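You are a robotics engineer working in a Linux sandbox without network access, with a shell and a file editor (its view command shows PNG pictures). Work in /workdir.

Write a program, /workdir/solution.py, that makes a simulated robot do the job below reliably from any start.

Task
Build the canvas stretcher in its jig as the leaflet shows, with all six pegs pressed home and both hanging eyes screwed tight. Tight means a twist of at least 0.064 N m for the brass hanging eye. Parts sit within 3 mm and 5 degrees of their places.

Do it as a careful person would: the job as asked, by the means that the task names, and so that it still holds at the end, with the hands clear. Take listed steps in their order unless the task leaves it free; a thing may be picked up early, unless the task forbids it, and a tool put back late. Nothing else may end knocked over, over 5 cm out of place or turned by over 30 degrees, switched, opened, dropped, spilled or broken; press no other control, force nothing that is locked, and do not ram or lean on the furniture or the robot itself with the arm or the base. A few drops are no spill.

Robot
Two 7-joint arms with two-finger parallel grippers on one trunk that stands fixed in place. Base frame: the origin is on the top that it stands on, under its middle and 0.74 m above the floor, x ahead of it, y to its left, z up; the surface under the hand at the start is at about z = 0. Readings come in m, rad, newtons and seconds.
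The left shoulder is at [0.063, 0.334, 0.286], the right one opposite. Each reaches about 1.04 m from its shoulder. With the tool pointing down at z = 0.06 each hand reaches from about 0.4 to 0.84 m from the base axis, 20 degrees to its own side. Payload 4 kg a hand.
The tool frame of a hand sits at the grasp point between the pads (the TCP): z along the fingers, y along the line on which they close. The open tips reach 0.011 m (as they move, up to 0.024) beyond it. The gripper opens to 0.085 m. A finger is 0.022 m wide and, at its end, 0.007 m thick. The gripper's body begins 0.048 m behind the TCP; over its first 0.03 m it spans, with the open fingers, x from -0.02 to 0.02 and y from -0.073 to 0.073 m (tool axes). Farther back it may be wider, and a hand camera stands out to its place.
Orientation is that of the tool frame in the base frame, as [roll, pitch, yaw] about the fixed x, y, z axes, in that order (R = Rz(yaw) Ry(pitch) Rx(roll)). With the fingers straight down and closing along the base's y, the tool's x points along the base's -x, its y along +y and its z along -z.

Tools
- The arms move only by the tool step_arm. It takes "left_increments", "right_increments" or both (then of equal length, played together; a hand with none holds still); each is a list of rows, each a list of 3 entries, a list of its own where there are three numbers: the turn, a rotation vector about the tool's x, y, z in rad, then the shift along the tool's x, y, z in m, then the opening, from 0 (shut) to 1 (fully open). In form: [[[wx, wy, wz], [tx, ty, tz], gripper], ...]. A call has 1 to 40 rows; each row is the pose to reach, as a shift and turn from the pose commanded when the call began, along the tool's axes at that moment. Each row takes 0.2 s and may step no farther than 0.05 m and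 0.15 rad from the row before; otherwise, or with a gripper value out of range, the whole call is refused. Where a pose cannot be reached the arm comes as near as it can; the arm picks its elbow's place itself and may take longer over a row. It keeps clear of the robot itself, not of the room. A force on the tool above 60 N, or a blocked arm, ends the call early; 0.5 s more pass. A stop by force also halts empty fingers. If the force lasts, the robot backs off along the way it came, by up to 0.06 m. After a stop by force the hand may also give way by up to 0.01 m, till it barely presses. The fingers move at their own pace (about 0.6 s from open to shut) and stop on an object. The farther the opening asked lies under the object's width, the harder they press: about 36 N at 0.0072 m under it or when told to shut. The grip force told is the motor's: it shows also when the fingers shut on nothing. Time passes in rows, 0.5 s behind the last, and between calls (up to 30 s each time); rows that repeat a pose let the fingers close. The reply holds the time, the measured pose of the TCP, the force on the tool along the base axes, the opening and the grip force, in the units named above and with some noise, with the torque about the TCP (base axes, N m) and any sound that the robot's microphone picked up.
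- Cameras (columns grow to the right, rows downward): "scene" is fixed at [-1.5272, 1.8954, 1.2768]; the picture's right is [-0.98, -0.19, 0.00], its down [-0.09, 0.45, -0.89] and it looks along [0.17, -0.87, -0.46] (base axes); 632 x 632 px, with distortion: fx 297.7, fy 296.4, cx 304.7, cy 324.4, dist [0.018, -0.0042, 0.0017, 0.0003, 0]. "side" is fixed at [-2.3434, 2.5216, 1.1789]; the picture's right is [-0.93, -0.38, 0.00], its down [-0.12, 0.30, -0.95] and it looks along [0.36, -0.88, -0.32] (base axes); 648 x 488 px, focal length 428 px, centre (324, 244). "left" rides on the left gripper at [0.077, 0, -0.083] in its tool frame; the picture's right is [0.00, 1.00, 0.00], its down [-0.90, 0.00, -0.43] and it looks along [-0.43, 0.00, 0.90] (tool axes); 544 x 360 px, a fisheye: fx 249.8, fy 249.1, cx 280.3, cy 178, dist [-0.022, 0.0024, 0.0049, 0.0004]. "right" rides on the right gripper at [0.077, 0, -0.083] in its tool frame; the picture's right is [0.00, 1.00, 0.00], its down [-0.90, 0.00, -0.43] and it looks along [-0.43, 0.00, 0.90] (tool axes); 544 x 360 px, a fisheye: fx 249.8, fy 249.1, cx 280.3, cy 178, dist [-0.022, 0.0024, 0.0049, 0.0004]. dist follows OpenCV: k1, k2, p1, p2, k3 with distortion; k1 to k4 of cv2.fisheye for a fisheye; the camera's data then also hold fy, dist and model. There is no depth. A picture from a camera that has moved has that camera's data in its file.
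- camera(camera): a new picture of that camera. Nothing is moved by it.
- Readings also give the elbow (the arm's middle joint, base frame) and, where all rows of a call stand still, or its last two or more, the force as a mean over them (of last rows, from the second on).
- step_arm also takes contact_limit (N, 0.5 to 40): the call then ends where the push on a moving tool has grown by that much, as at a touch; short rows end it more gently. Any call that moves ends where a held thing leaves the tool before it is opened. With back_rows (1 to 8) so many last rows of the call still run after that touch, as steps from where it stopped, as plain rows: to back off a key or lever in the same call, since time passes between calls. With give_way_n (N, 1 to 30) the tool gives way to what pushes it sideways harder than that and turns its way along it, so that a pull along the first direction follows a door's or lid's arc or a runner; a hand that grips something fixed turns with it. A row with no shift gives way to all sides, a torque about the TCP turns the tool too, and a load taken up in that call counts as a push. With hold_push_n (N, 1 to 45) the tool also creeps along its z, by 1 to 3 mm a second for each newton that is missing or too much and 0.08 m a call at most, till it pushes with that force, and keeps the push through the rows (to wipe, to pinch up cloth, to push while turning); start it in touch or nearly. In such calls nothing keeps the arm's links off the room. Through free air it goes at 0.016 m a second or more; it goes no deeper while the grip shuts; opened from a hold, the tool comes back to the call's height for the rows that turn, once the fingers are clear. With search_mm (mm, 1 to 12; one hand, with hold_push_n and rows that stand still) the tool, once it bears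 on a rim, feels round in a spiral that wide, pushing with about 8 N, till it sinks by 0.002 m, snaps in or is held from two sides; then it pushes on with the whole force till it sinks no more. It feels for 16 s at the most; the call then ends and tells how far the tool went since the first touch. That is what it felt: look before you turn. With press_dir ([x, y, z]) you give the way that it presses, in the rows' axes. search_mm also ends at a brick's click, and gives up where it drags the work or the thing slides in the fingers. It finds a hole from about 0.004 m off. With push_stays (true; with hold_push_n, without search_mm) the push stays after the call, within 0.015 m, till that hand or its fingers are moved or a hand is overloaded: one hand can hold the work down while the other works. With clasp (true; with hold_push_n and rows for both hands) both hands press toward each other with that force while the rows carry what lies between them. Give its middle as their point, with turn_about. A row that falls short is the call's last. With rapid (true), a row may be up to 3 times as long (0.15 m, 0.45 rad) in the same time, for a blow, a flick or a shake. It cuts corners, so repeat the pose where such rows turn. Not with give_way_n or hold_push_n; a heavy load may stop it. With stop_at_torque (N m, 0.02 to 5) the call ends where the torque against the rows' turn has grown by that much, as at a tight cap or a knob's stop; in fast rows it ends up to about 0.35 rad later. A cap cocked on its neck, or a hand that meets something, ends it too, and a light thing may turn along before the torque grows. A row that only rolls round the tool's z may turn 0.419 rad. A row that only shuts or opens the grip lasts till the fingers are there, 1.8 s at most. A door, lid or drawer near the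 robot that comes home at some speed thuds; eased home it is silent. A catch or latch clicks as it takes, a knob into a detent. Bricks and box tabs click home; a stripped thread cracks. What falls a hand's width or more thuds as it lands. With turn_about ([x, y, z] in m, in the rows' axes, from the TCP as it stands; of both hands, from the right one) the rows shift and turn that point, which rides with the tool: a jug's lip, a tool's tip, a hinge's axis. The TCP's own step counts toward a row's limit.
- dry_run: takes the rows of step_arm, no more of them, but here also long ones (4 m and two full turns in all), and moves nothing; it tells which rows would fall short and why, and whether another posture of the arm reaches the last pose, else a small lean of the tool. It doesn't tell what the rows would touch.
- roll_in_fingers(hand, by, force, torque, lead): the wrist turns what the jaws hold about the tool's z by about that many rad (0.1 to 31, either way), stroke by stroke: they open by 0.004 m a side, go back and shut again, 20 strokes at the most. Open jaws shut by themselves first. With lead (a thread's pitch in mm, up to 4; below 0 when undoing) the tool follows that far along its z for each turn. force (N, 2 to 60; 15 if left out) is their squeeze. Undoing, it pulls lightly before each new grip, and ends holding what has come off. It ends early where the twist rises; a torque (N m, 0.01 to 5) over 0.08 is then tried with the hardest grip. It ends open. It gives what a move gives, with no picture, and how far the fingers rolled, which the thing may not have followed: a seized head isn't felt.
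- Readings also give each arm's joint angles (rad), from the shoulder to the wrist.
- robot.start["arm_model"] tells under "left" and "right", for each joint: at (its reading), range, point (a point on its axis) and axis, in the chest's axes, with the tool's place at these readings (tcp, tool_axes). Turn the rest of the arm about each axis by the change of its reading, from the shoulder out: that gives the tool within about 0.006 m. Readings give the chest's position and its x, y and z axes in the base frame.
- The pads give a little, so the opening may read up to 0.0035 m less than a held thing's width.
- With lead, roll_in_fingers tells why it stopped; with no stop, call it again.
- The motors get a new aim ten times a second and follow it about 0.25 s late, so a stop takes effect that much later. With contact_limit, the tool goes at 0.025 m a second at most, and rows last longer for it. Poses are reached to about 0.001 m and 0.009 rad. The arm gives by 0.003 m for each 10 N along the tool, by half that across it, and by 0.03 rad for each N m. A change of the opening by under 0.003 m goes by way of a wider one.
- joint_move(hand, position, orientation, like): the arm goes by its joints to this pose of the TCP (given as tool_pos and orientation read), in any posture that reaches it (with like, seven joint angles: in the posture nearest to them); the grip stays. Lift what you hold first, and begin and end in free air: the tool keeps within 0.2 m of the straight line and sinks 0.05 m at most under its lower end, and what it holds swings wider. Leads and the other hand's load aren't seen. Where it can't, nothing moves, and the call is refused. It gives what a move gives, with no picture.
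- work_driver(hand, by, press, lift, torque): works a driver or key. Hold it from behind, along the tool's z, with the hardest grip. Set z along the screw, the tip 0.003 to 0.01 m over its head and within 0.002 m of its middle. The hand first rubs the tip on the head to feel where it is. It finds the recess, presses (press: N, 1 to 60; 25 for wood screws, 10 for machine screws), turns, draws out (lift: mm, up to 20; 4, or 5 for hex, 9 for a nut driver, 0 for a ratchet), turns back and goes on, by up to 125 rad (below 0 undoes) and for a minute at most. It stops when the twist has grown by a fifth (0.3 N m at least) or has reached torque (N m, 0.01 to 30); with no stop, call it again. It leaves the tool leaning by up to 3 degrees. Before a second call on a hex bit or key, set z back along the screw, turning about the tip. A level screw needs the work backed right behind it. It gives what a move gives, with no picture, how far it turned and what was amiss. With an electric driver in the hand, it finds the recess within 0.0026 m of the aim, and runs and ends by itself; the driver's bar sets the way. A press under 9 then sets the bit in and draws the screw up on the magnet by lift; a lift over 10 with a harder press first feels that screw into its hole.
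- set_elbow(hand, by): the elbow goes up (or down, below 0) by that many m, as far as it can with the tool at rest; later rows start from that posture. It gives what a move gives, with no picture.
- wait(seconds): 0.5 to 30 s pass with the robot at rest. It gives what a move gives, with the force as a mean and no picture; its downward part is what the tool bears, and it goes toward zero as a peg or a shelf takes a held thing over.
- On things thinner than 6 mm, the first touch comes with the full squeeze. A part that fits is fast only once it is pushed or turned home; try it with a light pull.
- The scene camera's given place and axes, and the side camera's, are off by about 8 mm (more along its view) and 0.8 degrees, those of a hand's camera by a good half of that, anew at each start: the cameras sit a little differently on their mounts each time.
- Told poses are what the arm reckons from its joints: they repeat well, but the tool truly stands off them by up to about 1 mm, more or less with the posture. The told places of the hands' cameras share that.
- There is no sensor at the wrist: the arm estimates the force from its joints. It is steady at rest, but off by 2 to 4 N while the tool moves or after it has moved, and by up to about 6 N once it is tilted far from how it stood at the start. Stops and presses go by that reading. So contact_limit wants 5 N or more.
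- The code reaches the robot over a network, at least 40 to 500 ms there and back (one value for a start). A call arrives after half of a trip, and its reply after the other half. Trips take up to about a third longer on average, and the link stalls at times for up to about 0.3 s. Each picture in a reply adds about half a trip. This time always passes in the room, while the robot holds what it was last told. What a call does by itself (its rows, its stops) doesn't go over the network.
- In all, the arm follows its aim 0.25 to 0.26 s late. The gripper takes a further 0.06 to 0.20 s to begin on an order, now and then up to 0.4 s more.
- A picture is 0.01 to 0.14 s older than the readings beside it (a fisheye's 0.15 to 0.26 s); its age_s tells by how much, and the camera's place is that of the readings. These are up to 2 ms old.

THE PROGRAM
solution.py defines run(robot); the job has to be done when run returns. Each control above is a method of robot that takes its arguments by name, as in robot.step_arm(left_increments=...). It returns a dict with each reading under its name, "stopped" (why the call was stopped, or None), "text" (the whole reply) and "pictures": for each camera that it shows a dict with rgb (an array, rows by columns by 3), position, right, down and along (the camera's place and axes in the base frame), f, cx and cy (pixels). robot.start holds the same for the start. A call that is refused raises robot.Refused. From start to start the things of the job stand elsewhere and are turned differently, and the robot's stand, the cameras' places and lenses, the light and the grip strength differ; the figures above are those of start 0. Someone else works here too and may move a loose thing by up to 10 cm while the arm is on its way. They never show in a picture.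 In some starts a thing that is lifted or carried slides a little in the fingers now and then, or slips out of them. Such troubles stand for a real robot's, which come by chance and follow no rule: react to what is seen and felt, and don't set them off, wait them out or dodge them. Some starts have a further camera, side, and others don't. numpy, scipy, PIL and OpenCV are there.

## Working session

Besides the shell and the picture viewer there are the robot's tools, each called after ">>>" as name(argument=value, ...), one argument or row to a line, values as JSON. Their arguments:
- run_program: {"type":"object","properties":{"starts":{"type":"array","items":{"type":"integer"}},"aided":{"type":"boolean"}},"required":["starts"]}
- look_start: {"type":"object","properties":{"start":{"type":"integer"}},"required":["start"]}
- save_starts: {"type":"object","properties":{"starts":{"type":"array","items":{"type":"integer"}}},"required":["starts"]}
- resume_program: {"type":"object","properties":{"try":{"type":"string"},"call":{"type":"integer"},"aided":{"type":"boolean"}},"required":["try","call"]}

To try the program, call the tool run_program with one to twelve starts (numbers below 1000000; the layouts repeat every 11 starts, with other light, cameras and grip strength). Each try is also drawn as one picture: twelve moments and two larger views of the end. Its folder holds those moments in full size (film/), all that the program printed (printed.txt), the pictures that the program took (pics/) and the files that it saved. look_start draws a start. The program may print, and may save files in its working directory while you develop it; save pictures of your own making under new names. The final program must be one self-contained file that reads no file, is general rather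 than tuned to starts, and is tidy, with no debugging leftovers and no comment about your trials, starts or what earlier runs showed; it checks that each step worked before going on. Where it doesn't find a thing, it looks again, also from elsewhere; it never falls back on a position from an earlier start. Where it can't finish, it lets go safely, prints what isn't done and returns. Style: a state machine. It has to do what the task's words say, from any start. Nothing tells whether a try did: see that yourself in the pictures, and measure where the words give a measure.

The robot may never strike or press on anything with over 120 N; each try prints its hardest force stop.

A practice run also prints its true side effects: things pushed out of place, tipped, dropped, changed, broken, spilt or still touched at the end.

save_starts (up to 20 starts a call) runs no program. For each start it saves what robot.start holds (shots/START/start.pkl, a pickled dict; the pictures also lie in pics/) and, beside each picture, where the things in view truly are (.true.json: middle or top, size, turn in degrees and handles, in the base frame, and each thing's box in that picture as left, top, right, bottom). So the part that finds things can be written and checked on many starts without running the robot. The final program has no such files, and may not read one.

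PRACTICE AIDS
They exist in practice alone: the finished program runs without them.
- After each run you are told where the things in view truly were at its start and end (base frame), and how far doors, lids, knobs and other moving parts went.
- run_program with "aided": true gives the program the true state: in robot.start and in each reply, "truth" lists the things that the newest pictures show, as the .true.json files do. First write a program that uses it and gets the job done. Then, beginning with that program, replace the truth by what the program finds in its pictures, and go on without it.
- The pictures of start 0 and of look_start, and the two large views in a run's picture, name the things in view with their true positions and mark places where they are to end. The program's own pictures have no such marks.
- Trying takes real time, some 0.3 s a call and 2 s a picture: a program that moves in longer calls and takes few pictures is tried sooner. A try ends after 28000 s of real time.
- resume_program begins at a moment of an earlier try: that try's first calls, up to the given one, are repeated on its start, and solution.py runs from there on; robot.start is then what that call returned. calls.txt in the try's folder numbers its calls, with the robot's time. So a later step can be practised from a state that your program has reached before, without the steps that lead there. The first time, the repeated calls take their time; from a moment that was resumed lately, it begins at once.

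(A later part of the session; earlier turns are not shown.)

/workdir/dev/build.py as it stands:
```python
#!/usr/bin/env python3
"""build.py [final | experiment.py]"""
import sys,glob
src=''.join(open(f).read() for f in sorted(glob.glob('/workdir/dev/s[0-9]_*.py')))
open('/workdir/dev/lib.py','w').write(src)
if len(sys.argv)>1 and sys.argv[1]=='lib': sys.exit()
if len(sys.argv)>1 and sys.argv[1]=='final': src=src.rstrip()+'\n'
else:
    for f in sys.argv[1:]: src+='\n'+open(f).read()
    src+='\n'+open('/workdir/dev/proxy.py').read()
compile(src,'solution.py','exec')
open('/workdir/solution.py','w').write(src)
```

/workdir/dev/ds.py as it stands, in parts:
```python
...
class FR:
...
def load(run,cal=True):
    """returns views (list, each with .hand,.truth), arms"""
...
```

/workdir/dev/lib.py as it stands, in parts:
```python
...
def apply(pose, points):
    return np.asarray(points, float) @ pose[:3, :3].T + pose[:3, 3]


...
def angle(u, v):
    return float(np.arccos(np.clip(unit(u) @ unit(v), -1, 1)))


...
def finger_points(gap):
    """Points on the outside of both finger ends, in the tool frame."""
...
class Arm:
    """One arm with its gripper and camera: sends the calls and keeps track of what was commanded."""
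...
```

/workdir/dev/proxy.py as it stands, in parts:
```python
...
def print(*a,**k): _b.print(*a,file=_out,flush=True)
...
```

View /workdir/runs/016_start22/film.png

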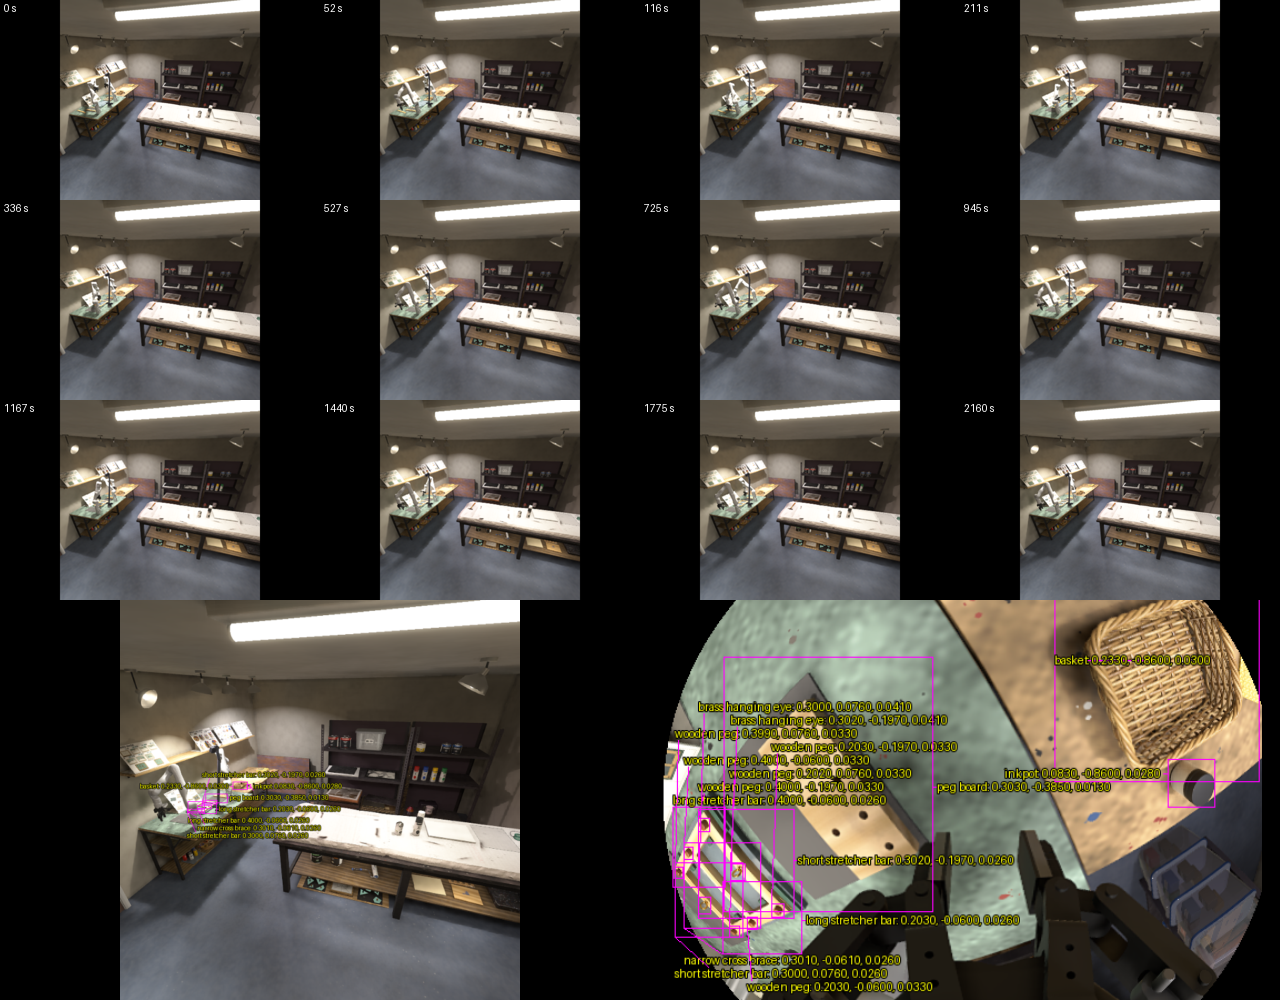

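```bash
cd /workdir; dev/show 016_start22 | awk '/== pick t 804/,/== survey t 838/' | cut -c1-170; dev/show 016_start22 | awk '/== pick t 959/,/== examine t 984/' | cut -c1-170;  dev/show 016_start22 | awk '/== pick t 1052/,/== survey t 1082/' | cut -c1-170; dev/show 016_start22 | awk '/== pick t 1543/,/== screw t 1589/' | cut -c1-170; tail -2 runs/016_start22/out.txt
```

```text
== pick t 804.7 call 398 right seat 11
  #399 step_arm r  t 807.3 [0.4775, -0.4703, 0.0637] F [-2.5, 1.2, -4.5] gap 0.036 0.1
  #400 joint_move r  t 813.0 [0.4797, -0.4361, 0.1212] F [-0.5, 0.3, -1.1] gap 0.036 0.1
  #401 joint_move r  t 817.4 [0.4809, -0.4088, 0.1252] F [0.2, 0.1, -2.0] gap 0.036 0.1
  #402 joint_move r  t 821.3 [0.4822, -0.3887, 0.0748] F [0.1, 0.2, -0.8] gap 0.036 0.1
  #404 camera r pic 60
    seen_again
    fit eye q0.90 [ 477.3 -405.9    4.5] yaw167.0 tilt97.9 | err [0.3 0.1 0.5] true yaw 168 tilt 97 moved [-0.1 -0.3 -0. ]
  #405 step_arm r  t 824.7 [0.4828, -0.3896, 0.0553] F [-0.3, 1.8, -2.0] gap 0.036 0.1
  #406 step_arm r CL t 828.2 [0.483, -0.3889, 0.0302] F [-1.6, 0.1, -1.6] gap 0.036 0.0
    touch_down ends 5.1 above, off [0.5 0.9]
  #407 step_arm r  t 829.5 [0.483, -0.3889, 0.0302] F [-1.4, -0.9, -1.6] gap 0.036 0.1
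  #408 step_arm r  t 830.8 [0.4818, -0.389, 0.0303] F [0.1, 0.5, 1.0] gap 0.036 0.1
  #409 step_arm r  t 832.1 [0.4823, -0.3903, 0.0303] F [-1.1, -0.1, -2.4] gap 0.036 0.1
  #410 step_arm r CL t 833.6 [0.4829, -0.3889, 0.0255] F [-2.9, 0.9, 1.3] gap 0.036 0.2
    touch_down ends 0.4 above, off [0.4 0.9]
  #411 step_arm r  t 835.1 [0.4844, -0.3886, 0.0258] F [1.2, 0.6, 1.3] gap 0.0216 31.8
  #412 step_arm r  t 836.6 [0.4818, -0.3897, 0.0455] F [-2.5, -0.8, 0.9] gap 0.0 25.5
     >> stopped in row 3 (right hand): the held thing left the tool; the commanded pose is now the measured one
pick: the eye did not come up
!! TROUBLE the eye did not come up
== recover t 836.6 call 412 right seat 11
  #413 step_arm r  t 838.5 [0.4819, -0.3896, 0.1095] F [-1.3, 0.7, -1.1] gap 0.0 26.0
== survey t 838.5 call 413 right seat 11
== pick t 959.6 call 463 right seat None
  #464 step_arm r  t 964.0 [0.4744, -0.3989, 0.0904] F [-0.8, 2.0, -3.3] gap 0.0364 0.1
  #465 joint_move r  t 966.2 [0.4677, -0.3931, 0.0746] F [-1.4, 1.9, -0.3] gap 0.0364 0.1
  #467 camera r pic 76
    seen_again
    fit eye q0.88 [ 454.9 -398.1    4.9] yaw102.3 tilt99.2 | err [-0.1 -0.1  0.9] true yaw 101 tilt 97 moved [ 0.4  0.  -0. ]
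  #468 step_arm r  t 969.8 [0.4683, -0.3931, 0.0551] F [-0.2, -0.5, -0.3] gap 0.0364 0.2
  #469 step_arm r CL t 973.4 [0.4681, -0.3934, 0.0301] F [-0.2, 1.9, 0.6] gap 0.0364 0.2
    touch_down ends 5.0 above, off [ 0.1 -0.7]
  #470 step_arm r  t 974.7 [0.4682, -0.3934, 0.0303] F [-0.1, 2.0, 0.0] gap 0.0364 0.1
  #471 step_arm r  t 976.0 [0.4678, -0.3924, 0.0293] F [-1.1, 0.2, 1.3] gap 0.0364 0.1
  #472 step_arm r  t 977.3 [0.4674, -0.3925, 0.0304] F [-1.8, 0.0, -1.2] gap 0.0364 0.0
  #473 step_arm r CL t 979.2 [0.4682, -0.3931, 0.0256] F [-0.2, 0.7, -0.1] gap 0.0364 0.0
     >> stopped in row 4 (right hand): the force on the tool changed by as much as was asked; the commanded pose now lies on the row's line, as far along as the tool got
    touch_down ends 0.5 above, off [ 0.2 -0.4]
  #474 step_arm r  t 981.0 [0.469, -0.3919, 0.0279] F [-1.1, 4.9, 5.0] gap 0.0 25.5
  #475 step_arm r  t 982.9 [0.4687, -0.3921, 0.0279] F [-0.6, 1.5, -0.6] gap 0.036 0.0
pick: the fingers missed the eye
!! TROUBLE the fingers missed the eye
== recover t 982.9 call 475 right seat None
  #476 step_arm r  t 984.9 [0.4683, -0.3926, 0.1103] F [-0.3, 2.1, -2.2] gap 0.036 0.0
== examine t 984.9 call 476 right seat 12
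== pick t 1052.5 call 506 right seat 11
  #507 step_arm r  t 1055.6 [0.5448, -0.4591, 0.091] F [0.2, 1.5, -1.8] gap 0.0356 0.1
  #508 joint_move r  t 1059.5 [0.5262, -0.4866, 0.1287] F [-2.4, 0.1, -1.8] gap 0.0356 0.0
  #509 joint_move r  t 1061.4 [0.5215, -0.4935, 0.0722] F [-1.4, -0.7, -2.5] gap 0.0356 0.0
  #511 camera r pic 82
    seen_again
    fit eye q0.87 [ 535.5 -476.1    5.4] yaw-38.5 tilt102.2 | err [ 0.5 -0.1  1.4] true yaw 140 tilt 97 moved [ 0.5 -0.2 -0. ]
  #512 step_arm r  t 1064.7 [0.5223, -0.4936, 0.0522] F [-2.6, -0.9, -1.8] gap 0.0356 0.1
  #513 step_arm r CL t 1068.4 [0.5228, -0.494, 0.0274] F [-2.6, -0.1, -1.9] gap 0.0356 0.1
    touch_down ends 5.1 above, off [ 0.7 -0.3]
  #514 step_arm r  t 1069.8 [0.5228, -0.494, 0.0275] F [-2.7, -0.3, -1.5] gap 0.0356 0.1
  #515 step_arm r  t 1071.2 [0.5216, -0.4941, 0.0274] F [-2.4, 0.7, -4.6] gap 0.0356 0.0
  #516 step_arm r  t 1072.5 [0.5225, -0.4929, 0.0269] F [-2.9, -1.2, -1.8] gap 0.0356 0.1
  #517 step_arm r CL t 1073.9 [0.522, -0.4941, 0.0218] F [-3.6, -0.6, 1.2] gap 0.0356 0.1
    touch_down ends -0.5 above, off [-0.1 -0.4]
  #518 step_arm r  t 1075.5 [0.5227, -0.4954, 0.0219] F [-3.5, -1.0, 0.9] gap 0.022 31.5
  #519 step_arm r  t 1077.1 [0.5217, -0.494, 0.0717] F [-3.3, 0.6, -3.3] gap 0.022 31.9
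== insert t 1077.1 call 519 right seat 11
  #520 joint_move r  t 1080.8 [0.4725, -0.2981, 0.0739] F [-1.9, -0.9, -2.1] gap 0.0 25.5
     >> stopped (right hand): the held thing left the tool; the commanded pose is now the measured one
insert: stopped (right hand): the held thing left the tool; the commanded pose is now the measured one
!! TROUBLE stopped (right hand): the held thing left the tool; the commanded pose is now the measured one
== recover t 1080.8 call 520 right seat 11
  #521 step_arm r  t 1082.2 [0.4737, -0.2996, 0.1099] F [-1.0, -1.1, -3.8] gap 0.0 26.1
== survey t 1082.2 call 521 right seat 11
== pick t 1543.8 call 720 right seat 11
  #721 step_arm r  t 1546.8 [0.5179, -0.5085, 0.091] F [-1.1, 1.5, -0.6] gap 0.036 0.1
  #722 joint_move r  t 1552.1 [0.521, -0.5099, 0.0758] F [-4.8, 0.0, -3.2] gap 0.036 0.2
  #724 camera r pic 126
    seen_again
    fit eye q0.90 [ 536.6 -507.8    4.5] yaw-78.6 tilt94.0 | err [-1.4  0.2  0.5] true yaw -79 tilt 97 moved [-1.4 -0.3 -0. ]
  #725 step_arm r  t 1555.6 [0.5195, -0.5109, 0.0557] F [-2.9, 0.2, 0.7] gap 0.036 0.1
  #726 step_arm r CL t 1559.1 [0.5199, -0.5109, 0.0306] F [-2.4, -2.1, 0.2] gap 0.036 0.0
    touch_down ends 5.0 above, off [ 0.  -0.4]
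  #727 step_arm r  t 1560.5 [0.5197, -0.5108, 0.0304] F [-1.7, -2.2, -0.7] gap 0.036 0.2
  #728 step_arm r  t 1561.8 [0.5198, -0.5107, 0.0306] F [-2.3, -0.5, -0.4] gap 0.036 0.0
  #729 step_arm r  t 1563.2 [0.5198, -0.5106, 0.0304] F [-2.1, -1.6, -0.6] gap 0.036 0.0
  #730 step_arm r CL t 1565.0 [0.5201, -0.5105, 0.0248] F [-1.0, -0.8, -1.2] gap 0.036 0.1
    touch_down ends -0.8 above, off [ 0.2 -0. ]
  #731 step_arm r  t 1566.5 [0.52, -0.5102, 0.0253] F [-3.0, 1.3, 0.1] gap 0.022 31.4
  #732 step_arm r  t 1568.2 [0.5192, -0.5106, 0.0747] F [-1.9, 0.3, -2.1] gap 0.022 31.8
== insert t 1568.2 call 732 right seat 11
  #733 joint_move r  t 1574.8 [0.396, -0.1693, 0.1001] F [-2.4, 0.2, 0.6] gap 0.022 31.3
  #734 joint_move r  t 1580.2 [0.3147, 0.0584, 0.0928] F [-2.2, -1.5, -4.1] gap 0.022 32.2
    regard
  #736 camera r pic 127
    fit eye q0.83 [300.8  74.4  77.5] yaw-140.6 tilt2.3 | err [-0.2 -0.6  1.5] true yaw -146 tilt 4 moved [ 0.3 -0.5 -0.1]
    fit eye q0.83 [301.   74.1  78.4] yaw-140.6 tilt3.0 | err [ 0.  -0.9  2.4] true yaw -146 tilt 4 moved [-1.3  1.2  0.3]
    fit eye q0.58 [298.4  77.7  78.9] yaw-140.0 tilt29.9 | err [-2.6  2.7  2.9] true yaw -146 tilt 4 moved [-0.4  0.6  0.8]
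    hole_in
    fit short bar q0.84 [300.4  75.5  27.5] yaw0.1 tilt0.1 | err [-0.6 -0.5  1.5] true yaw -180 tilt 0 moved [-0.1  0.6 -0.1]
  #737 step_arm r  t 1583.8 [0.3146, 0.0587, 0.0728] F [-1.4, -0.2, -1.4] gap 0.022 31.4
  #738 step_arm r CL t 1586.1 [0.3149, 0.0586, 0.0619] F [-5.4, -1.5, 1.6] gap 0.022 31.6
    touch_down ends -8.1 above, off [ 0.3 -0.2]
  #739 step_arm r  t 1587.8 [0.3149, 0.0585, 0.0618] F [-3.9, 1.4, -1.5] gap 0.0336 0.1
  #740 step_arm r  t 1589.4 [0.3146, 0.0586, 0.1097] F [-3.2, -0.9, -4.5] gap 0.0336 0.1
== screw t 1589.4 call 740 right seat 11
The stretcher is built: bars seated, six pegs pressed home, both eyes tight.
real time 2372 cpu 116
```

```bash
cd /workdir && cat > /tmp/u5.py <<'E'
from ds import *
np.set_printoptions(suppress=True,precision=1,linewidth=200)
L=pickle.load(open('/workdir/runs/016_start22/log.pkl','rb')); rd=dict(L[0][2]); arm=Arm(FR(L[0][2]),'right',rd)
T=None
for i,(n,k,r) in enumerate(L):
    if n=='camera' and r.get('truth'): T=[t for t in r['truth'] if 'eye' in t['name'] and 'yaw' in t] or T
    if n=='step_arm' and i>395 and 'right_increments' in k and k['right_increments'][-1][2]==0 and rd['right_finger_gap']>0.03 and rd['right_tool_pos'][2]<0.05:
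        prev=L[i-1][2]; P=arm.pose; g=arm.gap; low=apply(P,finger_points(g)); 
        e=min(T,key=lambda t:np.linalg.norm(np.array(t['centre'])-P[:3,3]))
        rd.update(r); P2=arm.pose
        y=np.radians(e['yaw']); 
        print(i,'stop',bool(prev['stopped']),'lean %.0f jawtilt %.1f'%(np.degrees(angle(P[:3,2],-Z)),np.degrees(np.arcsin(P[2,1]))),'low L/R',(low[0::2,2].min()*1e3).round(1),(low[1::2,2].min()*1e3).round(1),'closed low',(apply(P2,finger_points(max(arm.gap,0.0)))[:,2].min()*1e3).round(1),'Fz',L[i-2][2]['right_ft_force'][2],prev['right_ft_force'][2],r['right_ft_force'][2],'gap',arm.gap,'eye',e['centre'],'next',[x[2].get('right_finger_gap') for x in L[i+1:i+4]])
    if 'right_tool_pos' in r: rd.update(r)
E
dev/py /tmp/u5.py; dev/show 016_start22 | awk '/== screw t 1589/,/== examine t 1764/' | cut -c1-190 | head -90
```

```text
411 stop False lean 45 jawtilt 4.2 low L/R 0.1 3.2 closed low 0.1 Fz -2.4 1.3 1.3 gap 0.0216 eye [0.477, -0.406, 0.004] next [0.0, 0.0, 0.0852]
474 stop True lean 7 jawtilt 7.1 low L/R 0.2 5.5 closed low 3.4 Fz -1.2 -0.1 5.0 gap 0.0 eye [0.455, -0.398, 0.004] next [0.036, 0.036, 0.036]
493 stop True lean 30 jawtilt -3.6 low L/R 3.1 0.4 closed low 0.3 Fz 1.6 1.9 1.2 gap 0.022 eye [0.157, -0.25, 0.004] next [0.022, 0.022, 0.022]
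518 stop False lean 60 jawtilt -1.9 low L/R 1.6 0.2 closed low 0.1 Fz -1.8 1.2 0.9 gap 0.022 eye [0.535, -0.476, 0.004] next [0.022, 0.0, 0.0]
582 stop False lean 0 jawtilt 0.2 low L/R 2.2 2.4 closed low 0.5 Fz -2.2 -3.4 2.3 gap 0.0372 eye [0.451, -0.224, 0.004] next [0.0372, 0.0372, 0.0372]
583 stop False lean 0 jawtilt 0.1 low L/R 0.5 0.6 closed low 50.4 Fz -3.4 2.3 -1.6 gap 0.0372 eye [0.451, -0.224, 0.004] next [0.0372, 0.0372, 0.0372]
605 stop False lean 45 jawtilt -3.0 low L/R 2.4 0.2 closed low 0.1 Fz 0.7 1.5 2.1 gap 0.022 eye [0.568, -0.387, 0.004] next [0.022, 0.0, 0.0]
667 stop False lean 30 jawtilt -0.1 low L/R 1.2 1.1 closed low 0.3 Fz -0.4 -0.5 1.1 gap 0.0376 eye [0.627, -0.348, 0.004] next [0.0376, 0.0376, 0.0376]
668 stop False lean 30 jawtilt 0.0 low L/R 0.3 0.3 closed low 49.1 Fz -0.5 1.1 -3.2 gap 0.0376 eye [0.627, -0.348, 0.004] next [0.0376, 0.0376, 0.0488]
689 stop False lean 0 jawtilt 0.2 low L/R 0.9 1.1 closed low 0.7 Fz -0.2 -0.3 2.0 gap 0.0372 eye [0.556, -0.444, 0.004] next [0.0372, 0.0372, 0.0372]
690 stop False lean 0 jawtilt -0.0 low L/R 0.7 0.7 closed low 49.5 Fz -0.3 2.0 -2.2 gap 0.0372 eye [0.556, -0.444, 0.004] next [0.0372, 0.0372, 0.0492]
709 stop False lean 0 jawtilt -0.1 low L/R 1.8 1.7 closed low 0.5 Fz 0.5 1.1 2.0 gap 0.0372 eye [0.56, -0.442, 0.004] next [0.0372, 0.0372, 0.0372]
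710 stop False lean 0 jawtilt 0.0 low L/R 0.5 0.6 closed low 49.8 Fz 1.1 2.0 -0.2 gap 0.0372 eye [0.56, -0.442, 0.004] next [0.0372, 0.0372, 0.0488]
731 stop False lean 45 jawtilt -2.0 low L/R 1.7 0.2 closed low 0.1 Fz -0.6 -1.2 0.1 gap 0.022 eye [0.538, -0.508, 0.004] next [0.022, 0.022, 0.022]
812 stop False lean 30 jawtilt 2.4 low L/R 0.4 2.2 closed low 3.3 Fz -1.2 2.6 7.2 gap 0.0 eye [0.456, -0.411, 0.004] next [0.036, 0.036, 0.036]
828 stop False lean 30 jawtilt -0.2 low L/R 0.8 0.6 closed low 0.3 Fz -1.8 -1.8 2.2 gap 0.022 eye [0.45, -0.421, 0.005] next [0.022, 0.0, 0.0]
891 stop False lean 45 jawtilt 0.1 low L/R 6.2 6.3 closed low 6.3 Fz -1.6 -1.7 0.7 gap 0.022 eye [0.354, -0.285, 0.01] next [0.022, 0.022, 0.022]
== screw t 1589.4 call 740 right seat 11
  #741 step_arm r  t 1590.5 [0.3146, 0.0587, 0.1097] F [-3.3, -1.1, -4.3] gap 0.0336 0.0
  #742 joint_move r  t 1593.8 [0.304, 0.071, 0.164] F [-1.8, -1.6, -2.5] gap 0.0336 0.0
  #743 joint_move r  t 1595.8 [0.3003, 0.075, 0.1117] F [-1.0, 1.2, -1.6] gap 0.0336 0.0
  #745 camera r pic 128
  #746 step_arm r  t 1603.6 [0.3004, 0.0753, 0.1117] F [0.0, -0.2, -0.4] gap 0.0336 0.0
  #748 camera r pic 129
  #749 step_arm r  t 1611.7 [0.3006, 0.0745, 0.1112] F [-2.1, -0.6, -0.5] gap 0.0336 0.1
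    part_in
    fit eye q0.85 [300.6  75.7  44.5] yaw32.4 tilt0.2 | err [-0.4 -0.3 -1.5] true yaw -145 tilt 0 moved [ 0.2  0.7 -0.2]
    fit eye q0.86 [300.7  75.7  44.6] yaw32.8 tilt0.3 | err [-0.3 -0.3 -1.4] true yaw -145 tilt 0 moved [ 0.3  0.8 -0.1]
    fit eye q0.82 [300.7  75.8  44.3] yaw40.3 tilt0.2 | err [-0.3 -0.2 -1.7] true yaw -145 tilt 0 moved [ 0.3  0.9 -0.4]
    fit eye q0.57 [300.6  75.6  43.9] yaw65.8 tilt0.4 | err [-0.4 -0.4 -2.1] true yaw -145 tilt 0 moved [ 0.2  0.7 -0.7]
    fit eye q0.29 [300.5  75.4  44. ] yaw118.7 tilt0.8 | err [-0.5 -0.6 -2. ] true yaw -145 tilt 0 moved [ 0.1  0.4 -0.7]
    fit eye q0.31 [300.5  75.3  44. ] yaw155.9 tilt0.9 | err [-0.5 -0.7 -2. ] true yaw -145 tilt 0 moved [ 0.   0.4 -0.7]
    hole_in
    fit short bar q0.93 [300.9  74.8  27.6] yaw0.4 tilt0.1 | err [-0.1 -1.2  1.6] true yaw -180 tilt 0 moved [ 0.5 -0.1 -0.1]
    hole_in
    fit short bar q0.80 [300.1  76.1  27.6] yaw0.3 tilt0.1 | err [-0.9  0.1  1.6] true yaw -180 tilt 0 moved [-0.3  1.2 -0.1]
  #750 step_arm r  t 1613.3 [0.3004, 0.0757, 0.1014] F [-0.4, 1.7, 0.5] gap 0.0336 0.1
  #751 step_arm r CL t 1617.4 [0.3004, 0.0756, 0.0713] F [-0.9, 2.0, -0.6] gap 0.0336 0.0
    touch_down ends -0.5 above, off [-0.1  0.1]
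  #752 step_arm r  t 1618.7 [0.3004, 0.0757, 0.0714] F [0.0, 3.2, -0.3] gap 0.0336 0.0
  #753 step_arm r  t 1620.1 [0.3002, 0.0756, 0.0714] F [0.6, 1.2, -0.5] gap 0.0336 0.0
  #754 step_arm r  t 1621.4 [0.3005, 0.0756, 0.0726] F [-1.7, 1.2, -0.3] gap 0.0336 0.1
  #755 step_arm r  t 1622.7 [0.3007, 0.0754, 0.0714] F [-2.2, 0.0, 0.4] gap 0.0336 0.0
  #756 roll_in_fingers r {'by': 3.142, 'lead': 1.65, 'torque': 0.08} t 1632.8 [0.2996, 0.0752, 0.0707] F [-0.8, -1.1, -1.5] gap 0.0128 0.0
     >> fingers rolled: 3.142
     >> strokes: 2
  #757 step_arm r  t 1634.2 [0.2996, 0.0752, 0.0706] F [-0.7, -1.7, -1.8] gap 0.034 0.1
  #758 step_arm r  t 1640.0 [0.2994, 0.0749, 0.0705] F [-0.1, 1.1, -3.5] gap 0.034 0.0
  #759 step_arm r  t 1641.3 [0.3004, 0.0752, 0.0706] F [-0.7, 0.6, 0.5] gap 0.034 0.1
  #760 step_arm r  t 1642.7 [0.3003, 0.0751, 0.0715] F [-3.4, 0.6, -1.5] gap 0.034 0.0
  #761 step_arm r  t 1644.0 [0.3011, 0.0756, 0.0711] F [-3.4, 0.5, -2.5] gap 0.034 0.0
  #762 step_arm r  t 1645.3 [0.3001, 0.0752, 0.0712] F [-1.7, -0.5, -3.3] gap 0.034 0.0
  #763 roll_in_fingers r {'by': 3.142, 'lead': 1.65, 'torque': 0.08} t 1654.9 [0.3004, 0.075, 0.0702] F [-0.4, 1.6, -0.6] gap 0.0128 0.0
     >> fingers rolled: 3.142
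     >> strokes: 2
  #764 step_arm r  t 1656.2 [0.3004, 0.075, 0.0702] F [0.0, 1.4, -1.1] gap 0.034 0.0
  #765 step_arm r  t 1661.9 [0.3006, 0.0746, 0.0701] F [-1.5, -0.2, -1.6] gap 0.034 0.1
  #766 step_arm r  t 1663.2 [0.3003, 0.0746, 0.0701] F [-1.9, 0.7, -2.5] gap 0.034 0.0
  #767 step_arm r  t 1664.5 [0.301, 0.0757, 0.0699] F [-1.0, 0.7, -2.0] gap 0.034 0.1
  #768 step_arm r  t 1666.0 [0.3005, 0.0754, 0.0699] F [-1.3, 1.6, -1.7] gap 0.034 0.0
  #769 step_arm r  t 1667.4 [0.3008, 0.0754, 0.0698] F [-1.6, 0.3, 0.4] gap 0.034 0.0
  #770 roll_in_fingers r {'by': 3.142, 'lead': 1.65, 'torque': 0.08} t 1677.2 [0.2996, 0.0758, 0.069] F [-1.5, 1.0, -1.3] gap 0.0128 0.2
     >> fingers rolled: 3.142
     >> strokes: 2
  #771 step_arm r  t 1678.7 [0.2996, 0.0758, 0.069] F [-1.3, 1.3, -1.1] gap 0.034 0.0
  #772 step_arm r  t 1684.4 [0.2995, 0.0755, 0.0696] F [1.6, 0.8, -2.8] gap 0.034 0.0
  #773 step_arm r  t 1685.7 [0.3005, 0.075, 0.0696] F [-0.2, -0.2, -3.0] gap 0.034 0.1
  #774 step_arm r  t 1687.0 [0.3002, 0.076, 0.0694] F [1.0, 0.2, -0.4] gap 0.034 0.0
  #775 step_arm r  t 1688.3 [0.3006, 0.0758, 0.0692] F [0.1, 1.5, 0.6] gap 0.034 0.0
  #776 step_arm r  t 1689.9 [0.3011, 0.0747, 0.0693] F [-1.0, 1.8, 0.6] gap 0.034 0.1
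  #777 roll_in_fingers r {'by': 3.142, 'lead': 1.65, 'torque': 0.08} t 1699.5 [0.3012, 0.0757, 0.0685] F [-2.1, -0.2, -0.3] gap 0.0128 0.1
     >> fingers rolled: 3.142
     >> strokes: 2
  #778 step_arm r  t 1700.8 [0.3012, 0.0757, 0.0685] F [-2.1, -0.5, -0.2] gap 0.034 0.0
  #779 step_arm r  t 1706.5 [0.3011, 0.0755, 0.0688] F [-0.1, 0.1, -0.9] gap 0.034 0.0
  #780 step_arm r  t 1707.8 [0.301, 0.0755, 0.069] F [0.2, 1.0, -0.5] gap 0.034 0.0
  #781 step_arm r  t 1709.2 [0.3002, 0.0749, 0.0685] F [-0.6, 0.7, -0.4] gap 0.034 0.0
  #782 step_arm r  t 1710.4 [0.3001, 0.0749, 0.0685] F [-0.8, -0.6, -1.1] gap 0.034 0.1
  #783 step_arm r  t 1711.8 [0.3007, 0.0761, 0.0682] F [-0.7, 0.5, -1.5] gap 0.034 0.1
  #784 roll_in_fingers r {'by': 3.142, 'lead': 1.65, 'torque': 0.08} t 1721.6 [0.3005, 0.0756, 0.0678] F [-0.8, -0.4, -1.2] gap 0.0128 0.1
     >> fingers rolled: 3.142
     >> strokes: 2
  #785 step_arm r  t 1723.1 [0.3005, 0.0756, 0.0677] F [-0.6, 0.2, -0.6] gap 0.034 0.0
  #786 step_arm r  t 1728.9 [0.3007, 0.075, 0.0675] F [-3.3, -0.3, -0.7] gap 0.034 0.1
  #787 step_arm r  t 1730.2 [0.301, 0.0751, 0.0678] F [-1.2, -1.5, -1.4] gap 0.034 0.0
  #788 step_arm r  t 1731.5 [0.3007, 0.0754, 0.0667] F [-1.8, 2.2, -1.9] gap 0.034 0.0
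  #789 step_arm r  t 1732.8 [0.3008, 0.0754, 0.0677] F [-1.0, 0.1, -2.5] gap 0.034 0.0
  #790 step_arm r  t 1734.1 [0.3007, 0.0754, 0.0676] F [-0.5, 1.0, -2.3] gap 0.034 0.1
  #791 roll_in_fingers r {'by': np.float64(2.145), 'lead': 1.65, 'torque': 0.08} t 1742.6 [0.3002, 0.0758, 0.067] F [2.7, -0.8, -1.0] gap 0.0128 0.1
     >> fingers rolled: 2.147
     >> strokes: 2
  #792 roll_in_fingers r {'by': 0.5, 'lead': 1.65, 'torque': 0.12, 'force': 30} t 1748.5 [0.3, 0.0755, 0.0668] F [-0.2, 1.0, -1.5] gap 0.0128 0.0
     >> fingers rolled: 0.506
     >> strokes: 1
  #793 roll_in_fingers r {'by': 0.5, 'lead': 1.65, 'torque': 0.12, 'force': 30} t 1761.5 [0.3001, 0.0756, 0.0665] F [-0.3, 1.6, 1.2] gap 0.0128 0.1
     >> fingers rolled: 0.192
     >> strokes: 2
     >> stopped: the twist at the wrist rose to the torque asked for
  #794 step_arm r  t 1762.9 [0.3001, 0.0756, 0.0665] F [-0.1, 1.2, 0.7] gap 0.034 0.1
  #795 step_arm r  t 1764.4 [0.3001, 0.0754, 0.1168] F [-2.2, 0.9, -2.0] gap 0.034 0.0
== examine t 1764.4 call 795 right seat 12
```

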